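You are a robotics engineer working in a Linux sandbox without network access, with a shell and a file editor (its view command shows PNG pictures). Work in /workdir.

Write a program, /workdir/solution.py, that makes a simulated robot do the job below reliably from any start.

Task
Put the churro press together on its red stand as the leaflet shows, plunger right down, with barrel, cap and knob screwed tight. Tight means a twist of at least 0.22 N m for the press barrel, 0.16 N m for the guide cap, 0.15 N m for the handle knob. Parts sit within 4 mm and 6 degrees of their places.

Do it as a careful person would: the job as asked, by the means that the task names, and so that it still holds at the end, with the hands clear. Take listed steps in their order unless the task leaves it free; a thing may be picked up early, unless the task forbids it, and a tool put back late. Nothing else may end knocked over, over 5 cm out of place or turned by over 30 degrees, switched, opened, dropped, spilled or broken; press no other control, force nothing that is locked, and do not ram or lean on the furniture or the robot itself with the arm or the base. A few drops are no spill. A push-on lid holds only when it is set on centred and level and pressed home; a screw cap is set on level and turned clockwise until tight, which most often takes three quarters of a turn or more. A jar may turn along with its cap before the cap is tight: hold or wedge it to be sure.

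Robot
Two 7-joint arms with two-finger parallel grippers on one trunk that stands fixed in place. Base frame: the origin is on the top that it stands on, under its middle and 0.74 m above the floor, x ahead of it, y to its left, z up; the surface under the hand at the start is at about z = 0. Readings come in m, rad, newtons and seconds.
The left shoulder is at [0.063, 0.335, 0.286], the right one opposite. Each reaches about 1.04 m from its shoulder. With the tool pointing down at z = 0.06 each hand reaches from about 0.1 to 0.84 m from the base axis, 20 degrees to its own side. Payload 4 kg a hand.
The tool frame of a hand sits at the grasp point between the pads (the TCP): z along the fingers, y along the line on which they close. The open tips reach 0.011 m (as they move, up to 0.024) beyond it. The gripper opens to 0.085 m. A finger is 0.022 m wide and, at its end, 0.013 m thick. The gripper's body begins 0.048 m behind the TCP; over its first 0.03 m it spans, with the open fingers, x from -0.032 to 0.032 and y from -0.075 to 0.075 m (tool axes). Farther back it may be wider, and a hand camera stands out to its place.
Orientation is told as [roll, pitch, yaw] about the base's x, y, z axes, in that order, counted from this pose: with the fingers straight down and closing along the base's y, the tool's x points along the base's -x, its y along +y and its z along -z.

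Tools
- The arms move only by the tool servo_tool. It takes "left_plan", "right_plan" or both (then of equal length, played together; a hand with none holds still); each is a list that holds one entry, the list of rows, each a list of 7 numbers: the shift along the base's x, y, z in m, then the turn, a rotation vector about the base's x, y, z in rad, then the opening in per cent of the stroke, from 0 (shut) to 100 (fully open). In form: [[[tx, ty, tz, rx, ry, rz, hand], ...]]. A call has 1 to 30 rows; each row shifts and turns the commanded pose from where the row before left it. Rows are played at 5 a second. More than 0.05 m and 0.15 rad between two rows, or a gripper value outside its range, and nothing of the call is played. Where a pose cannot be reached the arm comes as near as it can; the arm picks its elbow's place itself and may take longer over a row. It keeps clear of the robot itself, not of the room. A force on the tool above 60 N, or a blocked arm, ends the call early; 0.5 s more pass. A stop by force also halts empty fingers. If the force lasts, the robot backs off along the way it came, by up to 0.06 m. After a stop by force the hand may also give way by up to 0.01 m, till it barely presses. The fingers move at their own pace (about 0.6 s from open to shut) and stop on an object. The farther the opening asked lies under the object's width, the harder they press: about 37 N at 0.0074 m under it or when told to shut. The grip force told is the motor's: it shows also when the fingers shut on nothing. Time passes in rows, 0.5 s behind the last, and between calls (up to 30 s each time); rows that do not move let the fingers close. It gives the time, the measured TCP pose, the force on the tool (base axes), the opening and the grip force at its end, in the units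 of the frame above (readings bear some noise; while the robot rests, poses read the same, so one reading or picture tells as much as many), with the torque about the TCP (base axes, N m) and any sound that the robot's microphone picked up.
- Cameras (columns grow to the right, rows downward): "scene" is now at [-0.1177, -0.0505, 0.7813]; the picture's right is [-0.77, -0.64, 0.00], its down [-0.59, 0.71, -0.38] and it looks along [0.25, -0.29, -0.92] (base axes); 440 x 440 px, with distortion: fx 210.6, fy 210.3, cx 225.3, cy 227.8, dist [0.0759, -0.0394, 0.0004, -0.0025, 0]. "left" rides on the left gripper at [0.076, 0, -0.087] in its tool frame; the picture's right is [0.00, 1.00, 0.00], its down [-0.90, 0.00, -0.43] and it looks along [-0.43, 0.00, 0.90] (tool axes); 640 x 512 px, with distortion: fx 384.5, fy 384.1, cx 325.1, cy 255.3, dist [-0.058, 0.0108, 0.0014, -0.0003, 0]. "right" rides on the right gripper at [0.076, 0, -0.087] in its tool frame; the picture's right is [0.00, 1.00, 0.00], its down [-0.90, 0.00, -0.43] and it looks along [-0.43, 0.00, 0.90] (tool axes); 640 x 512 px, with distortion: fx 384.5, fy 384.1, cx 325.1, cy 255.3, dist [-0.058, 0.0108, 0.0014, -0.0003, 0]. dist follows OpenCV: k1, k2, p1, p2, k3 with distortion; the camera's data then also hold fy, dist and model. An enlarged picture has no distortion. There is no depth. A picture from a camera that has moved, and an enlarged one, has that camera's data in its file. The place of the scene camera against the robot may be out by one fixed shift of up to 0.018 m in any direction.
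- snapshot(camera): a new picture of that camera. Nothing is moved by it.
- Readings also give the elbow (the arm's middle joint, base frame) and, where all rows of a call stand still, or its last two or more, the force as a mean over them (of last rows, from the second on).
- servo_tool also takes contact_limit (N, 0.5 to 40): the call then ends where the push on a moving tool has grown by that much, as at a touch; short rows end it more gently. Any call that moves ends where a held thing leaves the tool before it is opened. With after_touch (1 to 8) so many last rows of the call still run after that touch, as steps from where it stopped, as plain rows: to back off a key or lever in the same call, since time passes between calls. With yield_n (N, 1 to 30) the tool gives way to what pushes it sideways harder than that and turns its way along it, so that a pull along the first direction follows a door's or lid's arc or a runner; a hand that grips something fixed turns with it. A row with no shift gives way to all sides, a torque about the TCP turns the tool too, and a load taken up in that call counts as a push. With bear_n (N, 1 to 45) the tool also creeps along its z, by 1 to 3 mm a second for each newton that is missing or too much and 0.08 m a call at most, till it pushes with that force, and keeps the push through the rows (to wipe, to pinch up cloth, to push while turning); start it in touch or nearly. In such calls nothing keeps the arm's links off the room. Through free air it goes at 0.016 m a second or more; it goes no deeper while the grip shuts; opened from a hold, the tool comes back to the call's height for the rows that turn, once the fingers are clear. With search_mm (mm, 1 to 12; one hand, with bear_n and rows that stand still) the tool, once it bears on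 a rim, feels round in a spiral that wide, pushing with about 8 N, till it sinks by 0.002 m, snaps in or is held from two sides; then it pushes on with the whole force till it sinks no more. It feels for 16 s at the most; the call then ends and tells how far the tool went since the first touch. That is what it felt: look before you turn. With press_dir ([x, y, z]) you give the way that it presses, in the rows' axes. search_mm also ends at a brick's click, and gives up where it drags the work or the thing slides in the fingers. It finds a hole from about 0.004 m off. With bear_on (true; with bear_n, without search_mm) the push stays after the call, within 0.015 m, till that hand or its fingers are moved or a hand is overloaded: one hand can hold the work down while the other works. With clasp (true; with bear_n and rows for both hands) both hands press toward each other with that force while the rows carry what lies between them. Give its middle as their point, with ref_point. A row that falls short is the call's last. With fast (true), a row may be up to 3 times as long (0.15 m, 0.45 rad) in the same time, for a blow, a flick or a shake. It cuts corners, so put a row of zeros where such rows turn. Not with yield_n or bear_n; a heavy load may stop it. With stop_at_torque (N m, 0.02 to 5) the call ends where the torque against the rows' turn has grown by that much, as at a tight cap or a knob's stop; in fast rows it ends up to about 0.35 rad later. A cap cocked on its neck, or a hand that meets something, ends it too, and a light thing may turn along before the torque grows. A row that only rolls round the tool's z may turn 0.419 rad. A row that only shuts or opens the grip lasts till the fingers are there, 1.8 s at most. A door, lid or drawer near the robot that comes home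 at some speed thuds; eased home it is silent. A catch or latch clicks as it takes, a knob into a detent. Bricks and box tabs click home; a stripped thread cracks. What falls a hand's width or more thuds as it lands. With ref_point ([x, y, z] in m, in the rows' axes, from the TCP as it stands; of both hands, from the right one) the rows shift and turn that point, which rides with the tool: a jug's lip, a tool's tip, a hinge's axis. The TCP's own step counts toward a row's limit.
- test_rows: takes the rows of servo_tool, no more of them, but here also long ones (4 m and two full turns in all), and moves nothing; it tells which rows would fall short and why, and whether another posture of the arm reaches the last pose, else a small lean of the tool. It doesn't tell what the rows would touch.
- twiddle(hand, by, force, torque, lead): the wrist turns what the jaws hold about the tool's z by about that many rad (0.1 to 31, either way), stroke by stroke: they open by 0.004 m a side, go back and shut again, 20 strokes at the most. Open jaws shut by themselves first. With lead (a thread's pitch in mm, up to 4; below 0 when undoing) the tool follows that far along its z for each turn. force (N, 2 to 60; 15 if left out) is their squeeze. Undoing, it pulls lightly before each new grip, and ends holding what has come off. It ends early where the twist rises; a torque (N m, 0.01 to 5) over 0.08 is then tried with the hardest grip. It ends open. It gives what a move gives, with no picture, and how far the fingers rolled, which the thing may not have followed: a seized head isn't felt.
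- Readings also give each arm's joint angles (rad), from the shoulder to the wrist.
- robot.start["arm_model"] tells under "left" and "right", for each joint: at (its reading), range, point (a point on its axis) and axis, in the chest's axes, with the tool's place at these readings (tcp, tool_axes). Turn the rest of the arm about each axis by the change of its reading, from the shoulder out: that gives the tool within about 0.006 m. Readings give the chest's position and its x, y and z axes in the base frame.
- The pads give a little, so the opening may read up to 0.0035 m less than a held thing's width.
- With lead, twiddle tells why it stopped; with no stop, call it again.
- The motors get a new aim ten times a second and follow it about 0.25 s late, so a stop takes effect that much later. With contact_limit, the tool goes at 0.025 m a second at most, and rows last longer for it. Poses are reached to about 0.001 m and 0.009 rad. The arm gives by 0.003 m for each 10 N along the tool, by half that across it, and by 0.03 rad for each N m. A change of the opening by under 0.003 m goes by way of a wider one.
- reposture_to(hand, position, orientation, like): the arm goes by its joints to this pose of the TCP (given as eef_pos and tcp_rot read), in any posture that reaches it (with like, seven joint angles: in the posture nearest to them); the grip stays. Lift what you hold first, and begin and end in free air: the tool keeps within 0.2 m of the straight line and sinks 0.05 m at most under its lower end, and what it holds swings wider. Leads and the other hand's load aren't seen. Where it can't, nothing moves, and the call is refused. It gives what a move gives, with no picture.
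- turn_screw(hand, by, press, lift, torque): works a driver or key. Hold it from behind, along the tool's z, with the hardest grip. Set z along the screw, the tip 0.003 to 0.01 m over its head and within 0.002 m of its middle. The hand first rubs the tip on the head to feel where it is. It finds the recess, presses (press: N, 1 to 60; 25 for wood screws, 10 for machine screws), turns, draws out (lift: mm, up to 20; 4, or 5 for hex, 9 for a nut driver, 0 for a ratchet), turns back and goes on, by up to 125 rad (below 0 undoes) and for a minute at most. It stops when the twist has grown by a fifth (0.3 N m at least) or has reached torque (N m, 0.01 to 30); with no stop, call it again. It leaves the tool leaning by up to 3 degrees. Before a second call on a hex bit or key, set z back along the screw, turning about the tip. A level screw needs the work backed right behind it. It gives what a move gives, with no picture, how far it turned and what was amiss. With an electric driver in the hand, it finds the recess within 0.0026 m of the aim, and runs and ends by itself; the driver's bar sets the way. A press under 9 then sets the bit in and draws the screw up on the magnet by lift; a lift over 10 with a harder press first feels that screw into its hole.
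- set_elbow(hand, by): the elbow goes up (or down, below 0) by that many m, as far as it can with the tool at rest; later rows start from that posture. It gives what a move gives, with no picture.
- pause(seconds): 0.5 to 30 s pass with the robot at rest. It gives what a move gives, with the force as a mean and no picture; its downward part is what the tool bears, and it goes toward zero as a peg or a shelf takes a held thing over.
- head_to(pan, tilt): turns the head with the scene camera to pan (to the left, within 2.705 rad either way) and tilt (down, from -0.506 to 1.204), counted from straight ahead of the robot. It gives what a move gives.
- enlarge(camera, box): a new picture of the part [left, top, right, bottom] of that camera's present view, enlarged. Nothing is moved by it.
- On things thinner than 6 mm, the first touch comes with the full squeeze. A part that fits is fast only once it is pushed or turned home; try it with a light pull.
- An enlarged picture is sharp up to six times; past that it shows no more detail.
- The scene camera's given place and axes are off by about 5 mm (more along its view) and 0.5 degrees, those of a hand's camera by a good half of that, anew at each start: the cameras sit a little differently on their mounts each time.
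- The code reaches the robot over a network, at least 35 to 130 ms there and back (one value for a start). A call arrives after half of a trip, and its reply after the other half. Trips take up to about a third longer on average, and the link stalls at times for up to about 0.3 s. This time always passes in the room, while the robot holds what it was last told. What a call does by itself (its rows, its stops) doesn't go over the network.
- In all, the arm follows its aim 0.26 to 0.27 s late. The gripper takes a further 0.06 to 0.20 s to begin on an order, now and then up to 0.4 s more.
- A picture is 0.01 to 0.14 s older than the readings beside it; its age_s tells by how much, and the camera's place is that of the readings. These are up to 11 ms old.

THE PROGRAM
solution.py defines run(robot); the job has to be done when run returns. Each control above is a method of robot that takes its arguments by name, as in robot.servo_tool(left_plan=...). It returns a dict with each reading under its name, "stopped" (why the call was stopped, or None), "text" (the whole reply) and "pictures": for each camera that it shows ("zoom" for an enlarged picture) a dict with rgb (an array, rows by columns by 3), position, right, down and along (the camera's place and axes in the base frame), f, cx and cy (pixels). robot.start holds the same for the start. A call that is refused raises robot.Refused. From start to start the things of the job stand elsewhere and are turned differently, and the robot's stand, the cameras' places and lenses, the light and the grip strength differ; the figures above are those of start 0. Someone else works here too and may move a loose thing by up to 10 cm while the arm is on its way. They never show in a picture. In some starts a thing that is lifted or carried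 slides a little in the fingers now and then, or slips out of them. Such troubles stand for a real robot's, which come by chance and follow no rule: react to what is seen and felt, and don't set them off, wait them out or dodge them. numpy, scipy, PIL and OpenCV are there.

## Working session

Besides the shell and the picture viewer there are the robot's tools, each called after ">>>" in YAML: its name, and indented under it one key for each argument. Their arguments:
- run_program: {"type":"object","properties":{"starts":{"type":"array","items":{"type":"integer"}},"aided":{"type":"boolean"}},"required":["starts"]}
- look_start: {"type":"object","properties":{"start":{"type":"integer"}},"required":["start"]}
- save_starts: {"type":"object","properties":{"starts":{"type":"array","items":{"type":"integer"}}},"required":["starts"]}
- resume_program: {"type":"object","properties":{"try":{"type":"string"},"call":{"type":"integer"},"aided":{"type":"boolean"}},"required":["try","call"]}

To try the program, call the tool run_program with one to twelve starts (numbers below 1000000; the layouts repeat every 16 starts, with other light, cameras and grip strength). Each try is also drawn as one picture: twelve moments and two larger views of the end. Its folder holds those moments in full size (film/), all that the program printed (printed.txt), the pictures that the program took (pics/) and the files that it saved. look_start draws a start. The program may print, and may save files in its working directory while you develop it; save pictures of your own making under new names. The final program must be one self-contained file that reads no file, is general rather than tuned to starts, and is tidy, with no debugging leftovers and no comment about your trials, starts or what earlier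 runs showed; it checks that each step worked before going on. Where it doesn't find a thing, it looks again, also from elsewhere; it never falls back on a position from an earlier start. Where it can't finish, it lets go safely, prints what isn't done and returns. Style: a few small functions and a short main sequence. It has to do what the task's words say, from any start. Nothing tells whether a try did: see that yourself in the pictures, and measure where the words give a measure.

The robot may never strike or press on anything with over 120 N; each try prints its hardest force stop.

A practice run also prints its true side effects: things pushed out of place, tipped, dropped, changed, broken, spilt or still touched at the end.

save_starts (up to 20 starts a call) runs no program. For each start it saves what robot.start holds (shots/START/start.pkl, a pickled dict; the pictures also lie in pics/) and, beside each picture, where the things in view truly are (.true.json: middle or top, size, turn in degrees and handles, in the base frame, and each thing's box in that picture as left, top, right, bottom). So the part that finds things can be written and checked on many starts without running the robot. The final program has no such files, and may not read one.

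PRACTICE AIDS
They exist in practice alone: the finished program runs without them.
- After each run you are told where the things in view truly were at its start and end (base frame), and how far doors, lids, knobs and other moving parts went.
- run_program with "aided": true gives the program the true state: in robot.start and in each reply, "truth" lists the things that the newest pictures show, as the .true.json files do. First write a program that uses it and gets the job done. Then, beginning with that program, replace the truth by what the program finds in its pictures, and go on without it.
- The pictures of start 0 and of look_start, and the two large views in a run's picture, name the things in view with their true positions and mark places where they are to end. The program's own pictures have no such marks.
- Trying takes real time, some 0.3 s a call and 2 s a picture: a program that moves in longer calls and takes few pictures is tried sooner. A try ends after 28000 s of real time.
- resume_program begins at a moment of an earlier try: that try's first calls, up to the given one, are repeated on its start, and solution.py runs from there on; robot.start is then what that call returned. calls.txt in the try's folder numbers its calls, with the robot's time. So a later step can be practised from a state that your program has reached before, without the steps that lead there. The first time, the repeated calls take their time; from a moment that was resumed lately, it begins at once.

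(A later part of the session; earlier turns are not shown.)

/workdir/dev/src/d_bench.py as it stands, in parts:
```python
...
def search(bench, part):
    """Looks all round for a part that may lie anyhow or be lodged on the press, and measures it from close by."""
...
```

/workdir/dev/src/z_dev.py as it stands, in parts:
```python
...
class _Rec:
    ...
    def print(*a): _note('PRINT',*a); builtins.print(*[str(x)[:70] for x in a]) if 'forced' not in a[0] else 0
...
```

```bash
cd /workdir && for s in 101 103 105 109 110; do echo "=== $s"; grep -E "DROP|search|== turn|== grasp|grabbed|held thing" runs/024_start$s/notes.txt | sed -E "s/'foot_top_z.*//; s/; the commanded.*//" | grep -B4 -E "PRINT.*held thing" | cut -c1-200; grep -E "   \..*held thing" runs/024_start$s/notes.txt | cut -c1-250; done
```

```text
=== 101
 270    0.0 search barrel [  17.5 -666.3   27. ] ax [-56.4   9.9] yaw -100 tilt 90 mid [ -39. -656.   27.] {'centre': [-0.039, -0.656, 0.027], 'yaw': 80.0, 'tilt': 90, 
 270    0.0 == turn barrel from tilt 90 slant 10 to [ 293.4 -633.6   27. ] ax [15.1 55.3] yaw 165 tilt 90 end slant 10 cpu 187
 280  642.4 grabbed barrel 0.054
 281  645.0    . servo_tool {}  [  -3.8 -662.2  146.7] F [0.4, 0.3, -0.6] w 0.0  ['stopped in row 10 (right hand): the held thing left the tool']
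 281  645.0 PRINT barrel: a move was stopped: stopped in row 10 (right hand): the held thing left the tool
--
 367    0.0 search barrel [ 279.6 -629.5   27. ] ax [14.6 55.4] yaw 165 tilt 90 mid [ 294. -574.   27.] {'centre': [0.294, -0.574, 0.027], 'yaw': 165.0, 'tilt': 90, 
 367    0.0 == turn barrel from tilt 90 slant 45 to [   7.9 -700.2    0. ] ax [-0. -0.] yaw -98 tilt 0 end slant 45 cpu 264
 376  897.1 grabbed barrel 0.0536
 377  899.6    . servo_tool {}  [ 304.4 -530.5  125.9] F [-0.3, 0.3, -0.6] w 0.0  ['stopped in row 9 (right hand): the held thing left the tool']
 377  899.6 PRINT barrel: a move was stopped: stopped in row 9 (right hand): the held thing left the tool
 417    0.0 search barrel [ 281.8 -631.    27. ] ax [12.2 56. ] yaw 168 tilt 90 mid [ 294. -575.   27.] {'centre': [0.294, -0.575, 0.027], 'yaw': 168.0, 'tilt': 90, 
 417    0.0 == turn barrel from tilt 90 slant 45 to [   7.9 -700.2    0. ] ax [-0. -0.] yaw -98 tilt 0 end slant 45 cpu 305
 429 1025.0 grabbed barrel 0.0533
 430 1030.2    . servo_tool {}  [ 301.8 -531.6  393.7] F [0.8, -0.1, -0.2] w 0.0003  ['heard: thud', 'stopped in row 23 (right hand): the held thing left the tool']
 430 1030.2 PRINT barrel: a move was stopped: stopped in row 23 (right hand): the held thing left the tool
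 281  645.0    . servo_tool {}  [  -3.8 -662.2  146.7] F [0.4, 0.3, -0.6] w 0.0  ['stopped in row 10 (right hand): the held thing left the tool']
 377  899.6    . servo_tool {}  [ 304.4 -530.5  125.9] F [-0.3, 0.3, -0.6] w 0.0  ['stopped in row 9 (right hand): the held thing left the tool']
 430 1030.2    . servo_tool {}  [ 301.8 -531.6  393.7] F [0.8, -0.1, -0.2] w 0.0003  ['heard: thud', 'stopped in row 23 (right hand): the held thing left the tool']
=== 103
 436    0.0 search nozzle [194.5 -99.5   9.9] ax [-51.   -0.8] yaw -89 tilt 63 mid [ 173. -100.   21.] {'centre': [0.172, -0.1, 0.021], 'yaw': 97.0, 'tilt': 63, 
 436    0.0 == turn nozzle from tilt 63 slant 0 to [208.3  -9.9   0. ] ax [ 0. -0.] yaw -115 tilt 0 end slant 63 cpu 358
 448 1011.1 grabbed nozzle 0.0517
 451 1021.8    . servo_tool {}  [221.6 -15.3 297.8] F [-0.7, -0.9, -0.3] w 0.0  ['heard: thud', 'stopped in row 10 (right hand): the held thing left the tool']
 451 1021.8 PRINT nozzle: a move was stopped: stopped in row 10 (right hand): the held thing left the tool
 451 1021.8    . servo_tool {}  [221.6 -15.3 297.8] F [-0.7, -0.9, -0.3] w 0.0  ['heard: thud', 'stopped in row 10 (right hand): the held thing left the tool']
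=== 105
 527 1138.1 grabbed cap 0.0377
 587    0.0 == grasp handle [ 288.3 -609.3    0. ] ax [0. 0.] yaw 13 slant 8 lean 8 turn 64 room 11 18
 597 1298.3 grabbed handle 0.0222
 601 1301.7    . servo_tool {}  [ 290.7 -609.4   97.2] F [0.1, -0.3, 0.7] w 0.0  ['stopped in row 6 (right hand): the held thing left the tool']
 601 1301.7 PRINT handle: a move was stopped: stopped in row 6 (right hand): the held thing left the tool
 601 1301.7    . servo_tool {}  [ 290.7 -609.4   97.2] F [0.1, -0.3, 0.7] w 0.0  ['stopped in row 6 (right hand): the held thing left the tool']
=== 109
 118    0.0 search nozzle [ 255.8 -815.3    9.9] ax [ 30.7 -40.8] yaw 37 tilt 63 mid [ 269. -833.   21.] {'centre': [0.269, -0.832, 0.021], 'yaw': -55.0, 'tilt': 63, 
 118    0.0 == turn nozzle from tilt 63 slant 0 to [ 128.4 -760.6    0. ] ax [-0. -0.] yaw -81 tilt 0 end slant 63 cpu 102
 126  294.9 grabbed nozzle 0.053
 127  299.9    . servo_tool {}  [ 274.  -839.8  388.9] F [-0.5, -0.5, 0.3] w 0.0  ['heard: thud', 'stopped in row 22 (right hand): the held thing left the tool']
 127  299.9 PRINT nozzle: a move was stopped: stopped in row 22 (right hand): the held thing left the tool
 127  299.9    . servo_tool {}  [ 274.  -839.8  388.9] F [-0.5, -0.5, 0.3] w 0.0  ['heard: thud', 'stopped in row 22 (right hand): the held thing left the tool']
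 200  492.1    . reposture_to {}  [  95.4 -845.9  392. ] F [-0.4, 0.2, 0.0] w 0.0  ['heard: thud, thud', 'stopped (right hand): the held thing left the tool']
=== 110
  92    0.0 search nozzle [ 126.3 -215.6    9.9] ax [-5.2 50.8] yaw -174 tilt 63 mid [ 124. -194.   21.] {'centre': [0.124, -0.195, 0.021], 'yaw': 62.0, 'tilt': 63, 
  92    0.0 == turn nozzle from tilt 63 slant 20 to [271.3 -53.9   9.9] ax [ 50.1 -10. ] yaw 79 tilt 63 end slant 20 cpu 80
 104  242.0 grabbed nozzle 0.0517
 107  254.5    . servo_tool {}  [305.6 -63.7 250.9] F [0.3, 0.0, -3.2] w 0.0  ['heard: thud', 'stopped in row 11 (right hand): the held thing left the tool']
 107  254.5 PRINT nozzle: a move was stopped: stopped in row 11 (right hand): the held thing left the tool
 107  254.5    . servo_tool {}  [305.6 -63.7 250.9] F [0.3, 0.0, -3.2] w 0.0  ['heard: thud', 'stopped in row 11 (right hand): the held thing left the tool']
```

```bash
cd /workdir && for s in 105 110 111; do echo "=== $s"; grep -E "DROP|search|placed|screwed" runs/024_start$s/notes.txt | sed -E "s/'foot_top_z.*//; s/\{'centre.*//" | cut -c1-130 | head -32; done; grep "min elbow" runs/024_*/notes.txt | awk '{print $NF}' | tr '\n' ' '
```

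```text
=== 105
  64  138.9 DROP nozzle [0.0703, -0.6889, 0.1609] 0.0001
  74    0.0 placed nozzle False [0.23]  
 102    0.0 search nozzle [ -14.4 -769.5   49. ] ax [-0. -0.] yaw -0 tilt 180 mid [ -14. -769.   24.] 
 153    0.0 search nozzle [ 334.6 -298.3    9.9] ax [-26.3 -43.7] yaw -31 tilt 63 mid [ 323. -317.   21.] 
 202    0.0 search nozzle [ 216.9 -788.3    0. ] ax [0. 0.] yaw -0 tilt 0 mid [ 217. -788.   24.] 
 227    0.0 placed nozzle True [0.73] [ 157.5 -549.5   56.4] ax [-0.5  0.8] yaw 5 
 247  561.6 DROP barrel [0.1401, -0.6813, 0.1972] 0.0
 257    0.0 placed barrel False [0.16]  
 288    0.0 search barrel [ 124.  -723.9    0. ] ax [0. 0.] yaw -0 tilt 0 mid [ 124. -724.   57.] 
 319    0.0 placed barrel True [0.66] [ 157.5 -549.2   94.2] ax [-0.  -0.1] yaw 15 
 363  815.9 screwed barrel 15.8
 366    0.0 placed barrel True [0.63] [ 157.6 -549.5   88.9] ax [-0.1  0.2] yaw 0 
 383  845.7 DROP plunger [0.2019, -0.3776, 0.263] 0.0
 394    0.0 placed plunger False [0.01]  
 424    0.0 search plunger [ 186.  -351.6    0. ] ax [0. 0.] yaw -0 tilt 0 mid [ 186. -352.   83.] 
 458    0.0 placed plunger True [0.47] [ 157.9 -549.4  106. ] ax [0.2 0.1] yaw -57 
 476 1025.0 DROP cap [0.2754, -0.4634, 0.1945] 0.0001
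 487    0.0 placed cap False [0.1]  
 518    0.0 search cap [ 285.5 -452.4    0. ] ax [0. 0.] yaw 0 tilt 0 mid [ 286. -452.   14.] 
 550    0.0 placed cap True [0.64] [ 157.8 -549.4  202.1] ax [ 0.2 -0.2] yaw -38 
 579 1272.8 screwed cap 15.0
 582    0.0 placed cap True [0.57] [ 157.6 -549.5  196.4] ax [0.2 0.1] yaw -0 
 613    0.0 placed handle False [0.08]  
 643    0.0 search handle [ 288.2 -601.5    0. ] ax [0. 0.] yaw 15 tilt 0 mid [ 288. -601.   10.] 
 657 1412.7 DROP handle [0.2268, -0.5851, 0.2922] 0.0
 667    0.0 placed handle False [0.08]  
 697    0.0 search handle [ 256.9 -593.5    4.4] ax [ 4.3 -2.7] yaw -6 tilt 5 mid [ 258. -594.   14.] 
 737    0.0 placed handle True [0.71] [ 157.4 -549.4  243.7] ax [-0.4 -0.9] yaw -35 
 758 1582.8 DROP knob [0.1312, -0.399, 0.2534] 0.0001
 768    0.0 placed knob False [0.07]  
 798    0.0 search knob [ 125.2 -394.7    0. ] ax [0. 0.] yaw -0 tilt 0 mid [ 125. -395.   14.] 
 835    0.0 placed knob True [0.65] [ 157.8 -549.3  268.5] ax [-0.8  1.2] yaw -36 
=== 110
  51  128.0 DROP nozzle [0.1688, -0.2419, 0.1811] 0.0
  61    0.0 placed nozzle False [0.19]  
  92    0.0 search nozzle [ 126.3 -215.6    9.9] ax [-5.2 50.8] yaw -174 tilt 63 mid [ 124. -194.   21.] 
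 117    0.0 placed nozzle False [0.26]  
 148    0.0 search nozzle [337.4 -52.3   9.9] ax [45.7 22.7] yaw 116 tilt 63 mid [357. -43.  21.] 
 198    0.0 search nozzle [298.4 -58.7   0. ] ax [0. 0.] yaw -0 tilt 0 mid [298. -59.  24.] 
 224    0.0 placed nozzle True [0.75] [ 207.8 -298.7   56.1] ax [-0.   0.7] yaw -37 
 244  552.4 DROP barrel [0.2108, -0.3869, 0.2306] 0.0
 255    0.0 placed barrel False [0.13]  
 286    0.0 search barrel [ 199.8 -414.2    0. ] ax [0. 0.] yaw -0 tilt 0 mid [ 200. -414.   57.] 
 320    0.0 placed barrel True [0.66] [ 207.7 -298.9   93.7] ax [-0.3 -0. ] yaw 43 
 353  793.9 screwed barrel 15.8
 356    0.0 placed barrel True [0.67] [ 207.5 -298.9   88.9] ax [-0.3 -0. ] yaw 0 
 377  827.3 DROP plunger [0.2054, -0.2275, 0.3514] 0.0
 387    0.0 placed plunger False [0.05]  
 418    0.0 search plunger [ 187.2 -151.1   24.5] ax [-3.8 56.7] yaw -176 tilt 97 mid [182. -69.  14.] 
 467    0.0 search plunger [294.3 -55.7   0. ] ax [0. 0.] yaw 0 tilt 0 mid [294. -56.  83.] 
 494    0.0 placed plunger True [0.47] [ 207.8 -299.1  106. ] ax [0.  0.2] yaw -37 
 514 1140.9 DROP cap [0.2725, -0.2372, 0.2612] 0.0001
 524    0.0 placed cap False [0.07]  
 555    0.0 search cap [ 291.8 -186.4    0. ] ax [0. 0.] yaw 0 tilt 0 mid [ 292. -186.   14.] 
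 584    0.0 placed cap True [0.63] [ 207.3 -299.1  201.2] ax [ 0.2 -0.1] yaw -20 
 618 1396.5 screwed cap 15.6
 621    0.0 placed cap True [0.62] [ 207.5 -299.1  196.3] ax [ 0.2 -0.1] yaw 0 
 642 1435.5 DROP handle [0.2777, -0.3002, 0.3192] 0.0
 652    0.0 placed handle False [0.12]  
 683    0.0 search handle [ 270.6 -390.2    0. ] ax [0. 0.] yaw 1 tilt 0 mid [ 271. -390.   10.] 
 715    0.0 search handle [ 270.6 -390.4    0. ] ax [0. 0.] yaw 1 tilt 0 mid [ 271. -390.   10.] 
 747    0.0 search handle [ 270.7 -390.3    0. ] ax [0. 0.] yaw 1 tilt 0 mid [ 271. -390.   10.] 
 779    0.0 search handle [ 270.4 -390.3    0. ] ax [0. 0.] yaw 1 tilt 0 mid [ 270. -390.   10.] 
 811    0.0 search handle [ 270.5 -390.3    0. ] ax [0. 0.] yaw 1 tilt 0 mid [ 271. -390.   10.] 
 843    0.0 search handle [ 270.5 -390.4    0. ] ax [0. 0.] yaw 1 tilt 0 mid [ 270. -390.   10.] 
=== 111
  51  117.7 DROP nozzle [0.3039, -0.4027, 0.1657] 0.0
  61    0.0 placed nozzle False [0.22]  
  92    0.0 search nozzle [ 294.4 -442.6    3.8] ax [-0.3  0.3] yaw 0 tilt 0 mid [ 294. -442.   28.] 
 123    0.0 placed nozzle True [0.77] [ 208.7 -300.6   56.6] ax [-0.3 -0.1] yaw 52 
 143  269.1 DROP barrel [0.2235, -0.3514, 0.2309] 0.0001
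 154    0.0 placed barrel False [0.16]  
 185    0.0 search barrel [ 217.1 -429.6   27. ] ax [ -8.3 -56.7] yaw -8 tilt 90 mid [ 209. -486.   27.] 
 231    0.0 search barrel [ 358.8 -542.2    0. ] ax [0. 0.] yaw -0 tilt 0 mid [ 359. -542.   57.] 
 258    0.0 placed barrel True [0.68] [ 208.4 -300.5   94. ] ax [-0.3 -0.1] yaw 46 
 300  629.0 screwed barrel 15.8
 303    0.0 placed barrel True [0.69] [ 208.5 -300.6   89. ] ax [-0.2 -0.1] yaw 0 
 322  658.1 DROP plunger [0.1415, -0.1647, 0.3072] 0.0
 332    0.0 placed plunger False [0.06]  
 363    0.0 search plunger [ 111.1 -146.2    0. ] ax [0. 0.] yaw 0 tilt 0 mid [ 111. -146.   83.] 
 394    0.0 placed plunger True [0.57] [ 208.7 -300.5  106. ] ax [0.3 0.2] yaw -63 
 414  840.1 DROP cap [0.2759, -0.2473, 0.2738] 0.0
 424    0.0 placed cap False [0.06]  
 455    0.0 search cap [ 298.9 -238.9    0. ] ax [0. 0.] yaw 0 tilt 0 mid [ 299. -239.   14.] 
 485    0.0 placed cap True [0.6] [ 208.2 -300.7  201.6] ax [ 0.1 -0.3] yaw -10 
 521 1083.7 screwed cap 15.0
 524    0.0 placed cap True [0.6] [ 208.3 -300.7  196.5] ax [ 0.2 -0.4] yaw -0 
 545 1114.8 DROP handle [0.2925, -0.1484, 0.2315] 0.0
 556    0.0 placed handle False [0.08]  
 587    0.0 search handle [ 294.9 -134.5    0. ] ax [0. 0.] yaw 158 tilt 0 mid [ 295. -135.   10.] 
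 623    0.0 placed handle True [0.73] [ 207.5 -300.8  243.6] ax [0.7 0.6] yaw 147 
 674    0.0 search knob [ 256.4 -160.2   14.6] ax [-12.4 -55.9] yaw -12 tilt 90 mid [ 253. -174.   15.] 
 685 1389.1 DROP knob [0.2524, -0.1757, 0.3097] 0.0001
 695    0.0 placed knob False [0.08]  
 726    0.0 search knob [ 254.8 -213.2   29. ] ax [-0. -0.] yaw -0 tilt 180 mid [ 255. -213.   14.] 
 807    0.0 placed knob False [0.08]  
 862    0.0 placed knob False [0.09]  
 927    0.0 placed knob False [0.09]  
0.0055 -0.0051 -0.1077 -0.102 -0.1133 -0.1471 -0.1027 0.0101 -0.0596 0.0005 -0.1263 -0.1507 
```

```bash
cd /workdir && grep -E "   \..*held thing" runs/0{1[5-9],2[0-3]}_*/notes.txt | sed -E "s/runs.//; s/.notes.txt//" | cut -c1-200; echo; grep -E "PRINT.*held thing" runs/0{1[5-9],2[0-3]}_*/notes.txt | sed -E "s/runs.//; s/.notes.txt//" | cut -c1-60; python3 - <<'E'
import re,glob
import numpy as np
for f in sorted(glob.glob('/workdir/runs/02[0-4]_*/notes.txt')+glob.glob('/workdir/runs/01[6-9]_*/notes.txt')):
    for l in open(f):
        m=re.search(r'hold (\w+) moved \[(.*?)\] \[(.*?)\]',l)
        if m:
            d=np.array(m[2].split(),float); a=np.array(m[3].split(),float)
            if np.linalg.norm(d)>2.0 or np.linalg.norm(a)>4: print(f.split('/')[3],l.split()[0],m[1],d,a)
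E
```

```text
022_start53: 192  378.6    . servo_tool {}  [ 281.4 -353.3  157.6] F [0.0, -0.3, 0.4] w 0.0  ['stopped in row 9 (right hand): the held thing left the tool']
023_start69: 560 1172.7    . servo_tool {}  [ 253.9 -430.6   96.4] F [-0.2, -0.1, 0.5] w 0.0001  ['stopped in row 1 (right hand): the held thing left the tool']
023_start69: 619 1287.7    . servo_tool {}  [ 254.7 -430.7   97.7] F [-0.2, 0.5, 0.1] w 0.0  ['stopped in row 1 (right hand): the held thing left the tool']
023_start72: 133  276.9    . servo_tool {}  [ 189.5 -482.7  171.2] F [-0.2, 0.1, 0.0] w 0.0  ['stopped in row 6 (right hand): the held thing left the tool']
023_start72: 247  526.5    . servo_tool {}  [ 191.4 -453.7  106.3] F [-0.5, 0.1, 0.8] w 0.0  ['stopped in row 6 (right hand): the held thing left the tool']

022_start53: 192  378.6 PRINT cap: a move was stopped: stopp
023_start69: 560 1172.7 PRINT handle: a move was stopped: st
023_start69: 619 1287.7 PRINT handle: a move was stopped: st
023_start72: 133  276.9 PRINT barrel: a move was stopped: st
023_start72: 247  526.5 PRINT barrel: a move was stopped: st
021_start48 86 barrel [-0.6  0.   4.3] [-0.3  0.6  0.1]
021_start48 160 plunger [-0.4 -0.1  4. ] [ 0. -0.  0.]
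021_start48 194 cap [-0.2  0.3  2.4] [-0.  -0.7  0. ]
021_start48 282 handle [-0.1  0.2  2.4] [ 0.  -0.7  0.7]
021_start48 319 knob [-1.5 -0.3  3.3] [ 0.1  1.  -0. ]
021_start52 83 barrel [-0.6 -0.9  2.9] [-0.2  0.2  0. ]
021_start52 147 plunger [ 1.1 -0.6  2.7] [-0.2 -0.3  0.1]
021_start52 153 plunger [-0.3 -0.2  2. ] [ 0.1 -0.1 -0. ]
021_start52 182 cap [-1.  -0.9  2.5] [0.1 2.3 0. ]
021_start52 272 handle [ 0.8 -0.7  2.3] [0.4 0.2 0.2]
022_start51 160 plunger [-1.9  0.6  0.2] [-0.1  1.6 -0.1]
022_start68 159 plunger [-2.2 -0.5  0.9] [-0.   1.3  0.1]
022_start70 62 nozzle [-1.3  0.   2. ] [ 0.2 -0.3 -0. ]
023_start67 391 barrel [-2.6 -0.   4.8] [-0.1  7.1 -0.2]
023_start67 411 barrel [-1.   0.1  3. ] [-0.4  1.  -0.5]
023_start67 417 barrel [ 1.6 -0.3 -9.4] [  0.5 -14.7   0.7]
023_start69 203 barrel [-2.   0.5 -0.3] [0.1 1.7 0.2]
023_start69 501 handle [-0.9  0.2  1.8] [-0.2 -0.2 -0. ]
023_start69 558 handle [-2.3 -0.1  1.9] [0.1 0.3 0. ]
023_start71 108 nozzle [-2.3 -0.5  0.3] [0.3 0.2 0.1]
023_start71 197 barrel [4.7 0.4 8.5] [ 0.1 31.7 -0.2]
023_start72 307 barrel [-2.1 -0.1  0.1] [ 0.  -0.1  0. ]
023_start84 175 nozzle [ 2.  -0.4 -1.6] [-0.3 -3.8  0.7]
023_start86 46 nozzle [ 0.9  0.4 -1.1] [-0.6 -8.5  0.2]
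023_start86 331 plunger [-0.4 -0.3  2.4] [0.2 1.2 0.3]
024_start101 208 nozzle [ 0.1 -0.3  2.7] [-0.1 -0.2 -0. ]
024_start102 49 nozzle [ 1.   0.9 -1.1] [-0.5 -8.5  0.2]
024_start110 315 barrel [ 6.   0.2 10.6] [-0.1 -3.2  0. ]
024_start111 607 handle [-0.6  0.   3. ] [-0.   2.2  0.1]grep: runs/01[5-9]_*/notes.txt: No such file or directory
grep: runs/01[5-9]_*/notes.txt: No such file or directory
```

```bash
cd /workdir && ls -la runs/*/log.pkl | awk '{print $9, int($5/1e6)}' | sed 's/runs.//; s/.log.pkl//' | tr '\n' ';'; echo; echo "== 111"; awk '$1>=640' runs/024_start111/notes.txt | grep -E "DROP|search|== turn|== grasp|grabbed|PRINT|close knob 0.[2-9]|thud|TOUCH" | sed -E "s/'foot_top_z.*//; s/; the commanded.*//" | cut -c1-210 | head -30; echo "== 103"; grep -E " find " runs/024_start103/notes.txt | cut -c1-120 | sed -n '1,22p' | awk '$1>60'; echo "== 108"; grep -E " find barrel|DROP" runs/024_start108/notes.txt | cut -c1-120 | head -12
```

```text
004_start3 4;006_start13 23;007_start5 16;008_start5 2;009_start5 2;010_start12 3;011_start12 9;012_start12 8;013_start12 11;014_start12 5;015_start12 14;016_start12 13;017_start12 20;018_start16 11;018_start17 8;018_start18 8;018_start21 8;018_start22 8;018_start28 11;019_start33 7;020_start35 8;020_start36 8;020_start37 8;020_start38 8;020_start39 8;020_start40 8;020_start41 8;020_start42 8;020_start43 8;020_start45 8;020_start46 8;020_start47 8;021_start54 0;
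== 111
 641    0.0 close knob 0.2 [0.19] moved [0.  0.1] [ 256.  -174.6    0. ] ax [0. 0.] yaw 0 {'centre': [0.253, -0.173, 0.015], 'yaw': -13.0, 'tilt': 90, 
 641    0.0 PRINT knob: the knob is no longer where it was seen
 674    0.0 search knob [ 256.4 -160.2   14.6] ax [-12.4 -55.9] yaw -12 tilt 90 mid [ 253. -174.   15.] {'centre': [0.253, -0.173, 0.015], 'yaw': -13.0, 'tilt': 90, 
 674    0.0 == turn knob from tilt 90 slant 5 to [288.3 -51.4   8. ] ax [ 39.5 -35. ] yaw 48 tilt 67 end slant 28 cpu 387
 679    0.0 close knob 0.59 [0.59] moved [-0.1  0.6] [ 256.4 -159.6   14.6] ax [-12.6 -55.9] yaw -13 {'centre': [0.253, -0.173, 0.015], 'yaw': -13.0, 'tilt': 90, 
 684 1383.1 grabbed knob 0.0293
 685 1389.1 DROP knob [0.2524, -0.1757, 0.3097] 0.0001
 685 1389.1 PRINT knob: a move was stopped: forced drop
 726    0.0 search knob [ 254.8 -213.2   29. ] ax [-0. -0.] yaw -0 tilt 180 mid [ 255. -213.   14.] {'centre': [0.254, -0.212, 0.015], 'yaw': 12.0, 'tilt': 180, 
 726    0.0 == turn knob from tilt 180 slant 40 to [280.4 -69.7  11.8] ax [-44.6  34.6] yaw 52 tilt 80 end slant 60 cpu 465
 731    0.0 close knob 0.42 [0.56] moved [-0.5  1. ] [ 254.3 -212.2   29. ] ax [-0. -0.] yaw -0 {'centre': [0.254, -0.212, 0.015], 'yaw': 12.0, 'tilt': 180, 
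 736 1510.7 grabbed knob 0.029
 738 1518.3    . reposture_to {}  [ 225.4 -188.8  369.5] F [-0.2, 0.1, 0.1] w 0.0002  ['heard: thud, thud, thud, thud', 'stopped (right hand): the held thing left the tool']
 741 1530.1    . servo_tool {'contact_limit': 4}  [282.1 -70.7  21.8] F [1.8, -0.1, 0.3] w 0.0002  ['stopped in row 21 (right hand): TOUCH']
 795    0.0 PRINT knob: the knob is nowhere to be seen
 850    0.0 PRINT knob: the knob is nowhere to be seen
 915    0.0 PRINT knob: the knob is nowhere to be seen
 970    0.0 PRINT knob: the knob is nowhere to be seen
 983    0.0 PRINT not done: knob (the knob could not be put in)
== 103
  95    0.0 find nozzle 0.11 ('[ 202.3 -139.1    9.9] ax [ -4.8 -50.8] yaw -5', 63)
 116    0.0 find nozzle 0.11 ('[ 323.  -252.5    9.9] ax [-50.8  -5.2] yaw -84', 63)
 150    0.0 find nozzle 0.09 ('[ 208.9 -137.8    9.9] ax [ -8.8 -50.3] yaw -10', 63)
 171    0.0 find nozzle 0.11 ('[ 322.1 -253.8    9.9] ax [-50.6  -6.8] yaw -82', 63)
 205    0.0 find nozzle 0.17 ('[ 281.9 -388.4   33.6] ax [55.6 -0. ] yaw 90', 104)
 214    0.0 find nozzle 0.12 ('[ 281.9 -392.5   33.6] ax [55.6 -1.1] yaw 89', 104)
 214    0.0 find nozzle 0.11 ('[ 267.1 -359.6    8.6] ax [ 38.4 -32.7] yaw 49', 62)
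 235    0.0 find nozzle 0.11 ('[ 322.4 -252.     9.9] ax [-50.6  -6.6] yaw -83', 63)
 269    0.0 find nozzle 0.17 ('[ 282.3 -391.9   33.6] ax [55.5  2.7] yaw 93', 104)
 278    0.0 find nozzle 0.12 ('[ 281.9 -392.2   33.6] ax [55.6 -0.5] yaw 89', 104)
 278    0.0 find nozzle 0.12 ('[ 305.8 -399.2   -1.3] ax [-0.4  3.1] yaw 0', 3)
 299    0.0 find nozzle 0.11 ('[ 323.1 -254.4    9.9] ax [-50.9  -4.5] yaw -85', 63)
 333    0.0 find nozzle 0.18 ('[ 282.3 -392.    33.6] ax [55.5  2.8] yaw 93', 104)
== 108
  31   71.1 find barrel 0.57 ('[  25.8 -653.7    0. ] ax [0. 0.] yaw -0', 0)
  63  143.1 DROP nozzle [0.0674, -0.6989, 0.1799] 0.0
 248  559.4 DROP barrel [0.1497, -0.5646, 0.252] 0.0
 279    0.0 find barrel 0.15 ('[ 252.6 -610.    27. ] ax [ -0.3 -57.3] yaw -0', 90)
 289    0.0 find barrel 0.12 ('[ 163.9 -559.6  102. ] ax [0. 0.] yaw 0', 0)
 289    0.0 find barrel 0.15 ('[ 164.2 -559.7  101. ] ax [-3.4  3. ] yaw 0', 5)
 309    0.0 find barrel 0.23 ('[ -38.8 -381.4   27. ] ax [  2.9 -57.2] yaw 3', 90)
 309    0.0 find barrel 0.23 ('[ -38.9 -381.4   27. ] ax [  3.  -57.2] yaw 3', 90)
 309    0.0 find barrel 0.23 ('[ -39.  -381.4   27.8] ax [  3.  -57.2] yaw 3', 91)
 343    0.0 find barrel 0.16 ('[ 157.2 -134.2    0. ] ax [0. 0.] yaw -0', 0)
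 352    0.0 find barrel 0.07 ('[  97.2 -178.9   27. ] ax [57.2  3.5] yaw 93', 90)
 352    0.0 find barrel 0.08 ('[  97.7 -177.5   29.8] ax [57.1  4.8] yaw 95', 89)
```

```bash
cd /workdir && cp -r dev/src /tmp/src_v3 && grep -hE "search barrel" -B2 runs/024_*/notes.txt | grep "find barrel" | awk '{print $5}' | tr '\n' ' '; echo; grep -hE "== grasp nozzle|hold nozzle|close nozzle 0.4" runs/024_start102/notes.txt runs/023_start86/notes.txt| cut -c1-200 | head -12; cat dev/mc.py | head -70
```

```text
0.61 0.64 0.4 0.4 0.34 0.34 0.34 0.34 0.23 0.37 0.49 0.49 0.49 0.49 0.5 0.49 0.48 0.48 0.48 0.48 0.49 0.49 0.37 0.38 0.45 0.45 0.57 0.59 0.35 0.35 0.36 0.36 0.36 0.36 0.35 0.35 0.37 0.37 0.35 0.36 0.61 0.62 0.41 0.42 0.42 0.42 0.41 0.42 0.42 0.42 0.41 0.42 0.4 0.41 0.41 0.42 0.55 0.57 0.38 0.38 0.67 0.67 
  36    0.0 == grasp nozzle [ 280.8 -482.1    0. ] ax [0. 0.] yaw -0 slant 16 lean 16 turn -45 room 15 44
  39    0.0 close nozzle 0.49 [0.5] moved [-0.1 -0. ] [ 280.6 -482.1    0. ] ax [0. 0.] yaw 0 {'centre': [0.281, -0.48, 0.026], 'yaw': -32.0, 'tilt': 8, 'foot_top_z': [-0.004, 0.056]}
  49    0.0 hold nozzle moved [ 1.   0.9 -1.1] [-0.5 -8.5  0.2] sup [[0.38], [0.13]] w 0.0443 [ 277.9 -477.1    1.3] ax [ 2.1 -8.2] yaw 0 {'centre': [0.28, -0.48, 0.026], 'yaw': -32.0, 'tilt': 8, 'foo
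  96    0.0 == grasp nozzle [ 295.  -472.9    1.3] ax [ 2.  -7.6] yaw 0 slant 24 lean 16 turn -29 room 16 50
 106    0.0 hold nozzle moved [-0.2  0.8  0.4] [ 0.3 -0.  -0.1] sup [[0.63], [0.63]] w 0.0452 [ 294.1 -473.5    1. ] ax [ 1.7 -7.7] yaw -0 {'centre': [0.296, -0.476, 0.026], 'yaw': -37.0, 'tilt': 8, '
 112    0.0 hold nozzle moved [-0.6  0.1 -0.1] [ 0. -0. -0.] sup [[0.61], [0.61]] w 0.0452 [ 207.  -300.4  121. ] ax [-0.1 -0.1] yaw 73 {'centre': [0.207, -0.299, 0.146], 'yaw': 36.0, 'tilt': 0, 'foot
  36    0.0 == grasp nozzle [ 280.7 -480.3    0. ] ax [0. 0.] yaw -0 slant 16 lean 16 turn -45 room 15 45
  39    0.0 close nozzle 0.47 [0.48] moved [ 0.2 -1.1] [ 280.8 -481.4    0. ] ax [0. 0.] yaw 0 {'centre': [0.281, -0.48, 0.026], 'yaw': -32.0, 'tilt': 8, 'foot_top_z': [-0.004, 0.056]}
  46    0.0 hold nozzle moved [ 0.9  0.4 -1.1] [-0.6 -8.5  0.2] sup [[0.35], [0.14]] w 0.0445 [ 279.1 -476.2    1.3] ax [ 2.1 -8.2] yaw 0 {'centre': [0.281, -0.48, 0.026], 'yaw': -32.0, 'tilt': 8, 'fo
  90    0.0 == grasp nozzle [ 316.6 -461.5    1.7] ax [ 3.3 -7.6] yaw 0 slant 23 lean 16 turn 2 room 18 50
 103    0.0 hold nozzle moved [-0.2  0.3  0.4] [ 0.1 -0.6 -0. ] sup [[0.64], [0.64]] w 0.0457 [ 315.7 -461.8    1.4] ax [ 3.7 -8. ] yaw -0 {'centre': [0.318, -0.465, 0.026], 'yaw': -24.0, 'tilt': 9, '
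 109    0.0 hold nozzle moved [ 0.3 -0.4 -0.1] [-0.1  0.3  0. ] sup [[0.59], [0.59]] w 0.0457 [ 208.5 -297.5  121.6] ax [-0.  -0.2] yaw 38 {'centre': [0.209, -0.298, 0.147], 'yaw': 15.0, 'tilt': 0, 'f
import sys; sys.path.insert(0,'/workdir/dev')
from off import *
from collections import Counter,defaultdict
np.set_printoptions(suppress=True,linewidth=200)
class R: pass
R.start=pickle.load(open(sorted(glob.glob('/workdir/shots/*/start.pkl'))[0],'rb'))
b=S.Bench(R); h=b.hand
W=pickle.load(open('/workdir/dev/worlds2.pkl','rb')); P=[S.NOZZLE,S.BARREL,S.PLUNGER,S.CAP,S.HANDLE,S.KNOB]
def setup(n,k):
    st,loose,cl,sp=W[n]; b.press={'stand':st}; b.loose=dict(loose); b.clutter=cl; b.spots=sp
    for p in P[:k]: b.loose.pop(p.name); b.press[p.name]=S.frame(b.on_axis(p.home))
def random_pose(rng,n,k,tipped):
    p=P[k]; home=W[n][1][p.name][:3,3]*(1,1,0); pts=np.vstack([b.points(p.name),b.clutter])
    for _ in range(200):
        c=home+rng.uniform(0,1)**3*(b.on_axis(0)-home)+rng.uniform(0,0.1)*S.level(rng.uniform(0,7))
        pose=S.shifted(S.laid(p.name,S.spin(S.UP,rng.uniform(0,7))@S.spin(S.X,np.radians(tipped))),c)
        if S.distance(S.SHAPES[p.name],pose,pts).min()>0.003 and np.linalg.norm((b.spots-c)[:,:2],axis=1).min()<0.045 and S.distance(S.SHAPES['stand'],b.stand,S.placed(pose,S.SKINS[p.name])).min()>0.001 and np.linalg.norm((c-h.shoulder)[:2])>0.07: return pose
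def solve(k,pose):
    p=P[k]; trail=[]
    for r in range(5):
        b.loose[p.name]=pose
        if S.choose_grasp(b,p) is not None: return trail,True
        if p.name not in S.TURNING: return trail,False
        q=S.replace(p,width=S.TURNING[p.name][0],grip=0.01)
        try: g,goal=S.plan_turn(b,q)
        except S.Failed: return trail,False
        t=round(np.degrees(S.tilt(goal))); trail.append(t)
        settle={'cap':0 if t<=66 else 127 if t<170 else t,'nozzle':63 if t==75 else t,'knob':67 if t==80 else t}.get(p.name,t)
        pose=goal if settle==t else S.shifted(S.laid(p.name,S.spin(S.UP,S.heading(goal[:3,2]))@S.spin(S.Y,np.radians(settle))),S.placed(goal,S.SKINS[p.name]).mean(0)*(1,1,0))
    return trail,False
if __name__=='__main__':
    rng=np.random.default_rng(int(sys.argv[1])); res=defaultdict(Counter); tm=defaultdict(list); fails=[]; t00=time.time()
    for n in list(W)*9:
        if time.time()-t00>float(sys.argv[2]): break
        for k in map(int,sys.argv[3]):
            p=P[k]
            for tipped in (0,)+S.RESTING_TILTS[p.name]:
                setup(n,k); pose=random_pose(rng,n,k,tipped)
                if pose is None: continue
                t0=time.time(); trail,ok=solve(k,pose); tm[p.name,tipped].append(time.time()-t0)
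                res[p.name,tipped][(tuple(trail) if ok else ('FAIL',*trail))]+=1
                if not ok: fails.append((n,k,tipped,pose))
    for key in res: print(key,dict(res[key].most_common()),'t mean/max',np.mean(tm[key]).round(1),np.max(tm[key]).round(1))
    pickle.dump(fails,open(f'/tmp/fails{sys.argv[1]}.pkl','wb'))
```

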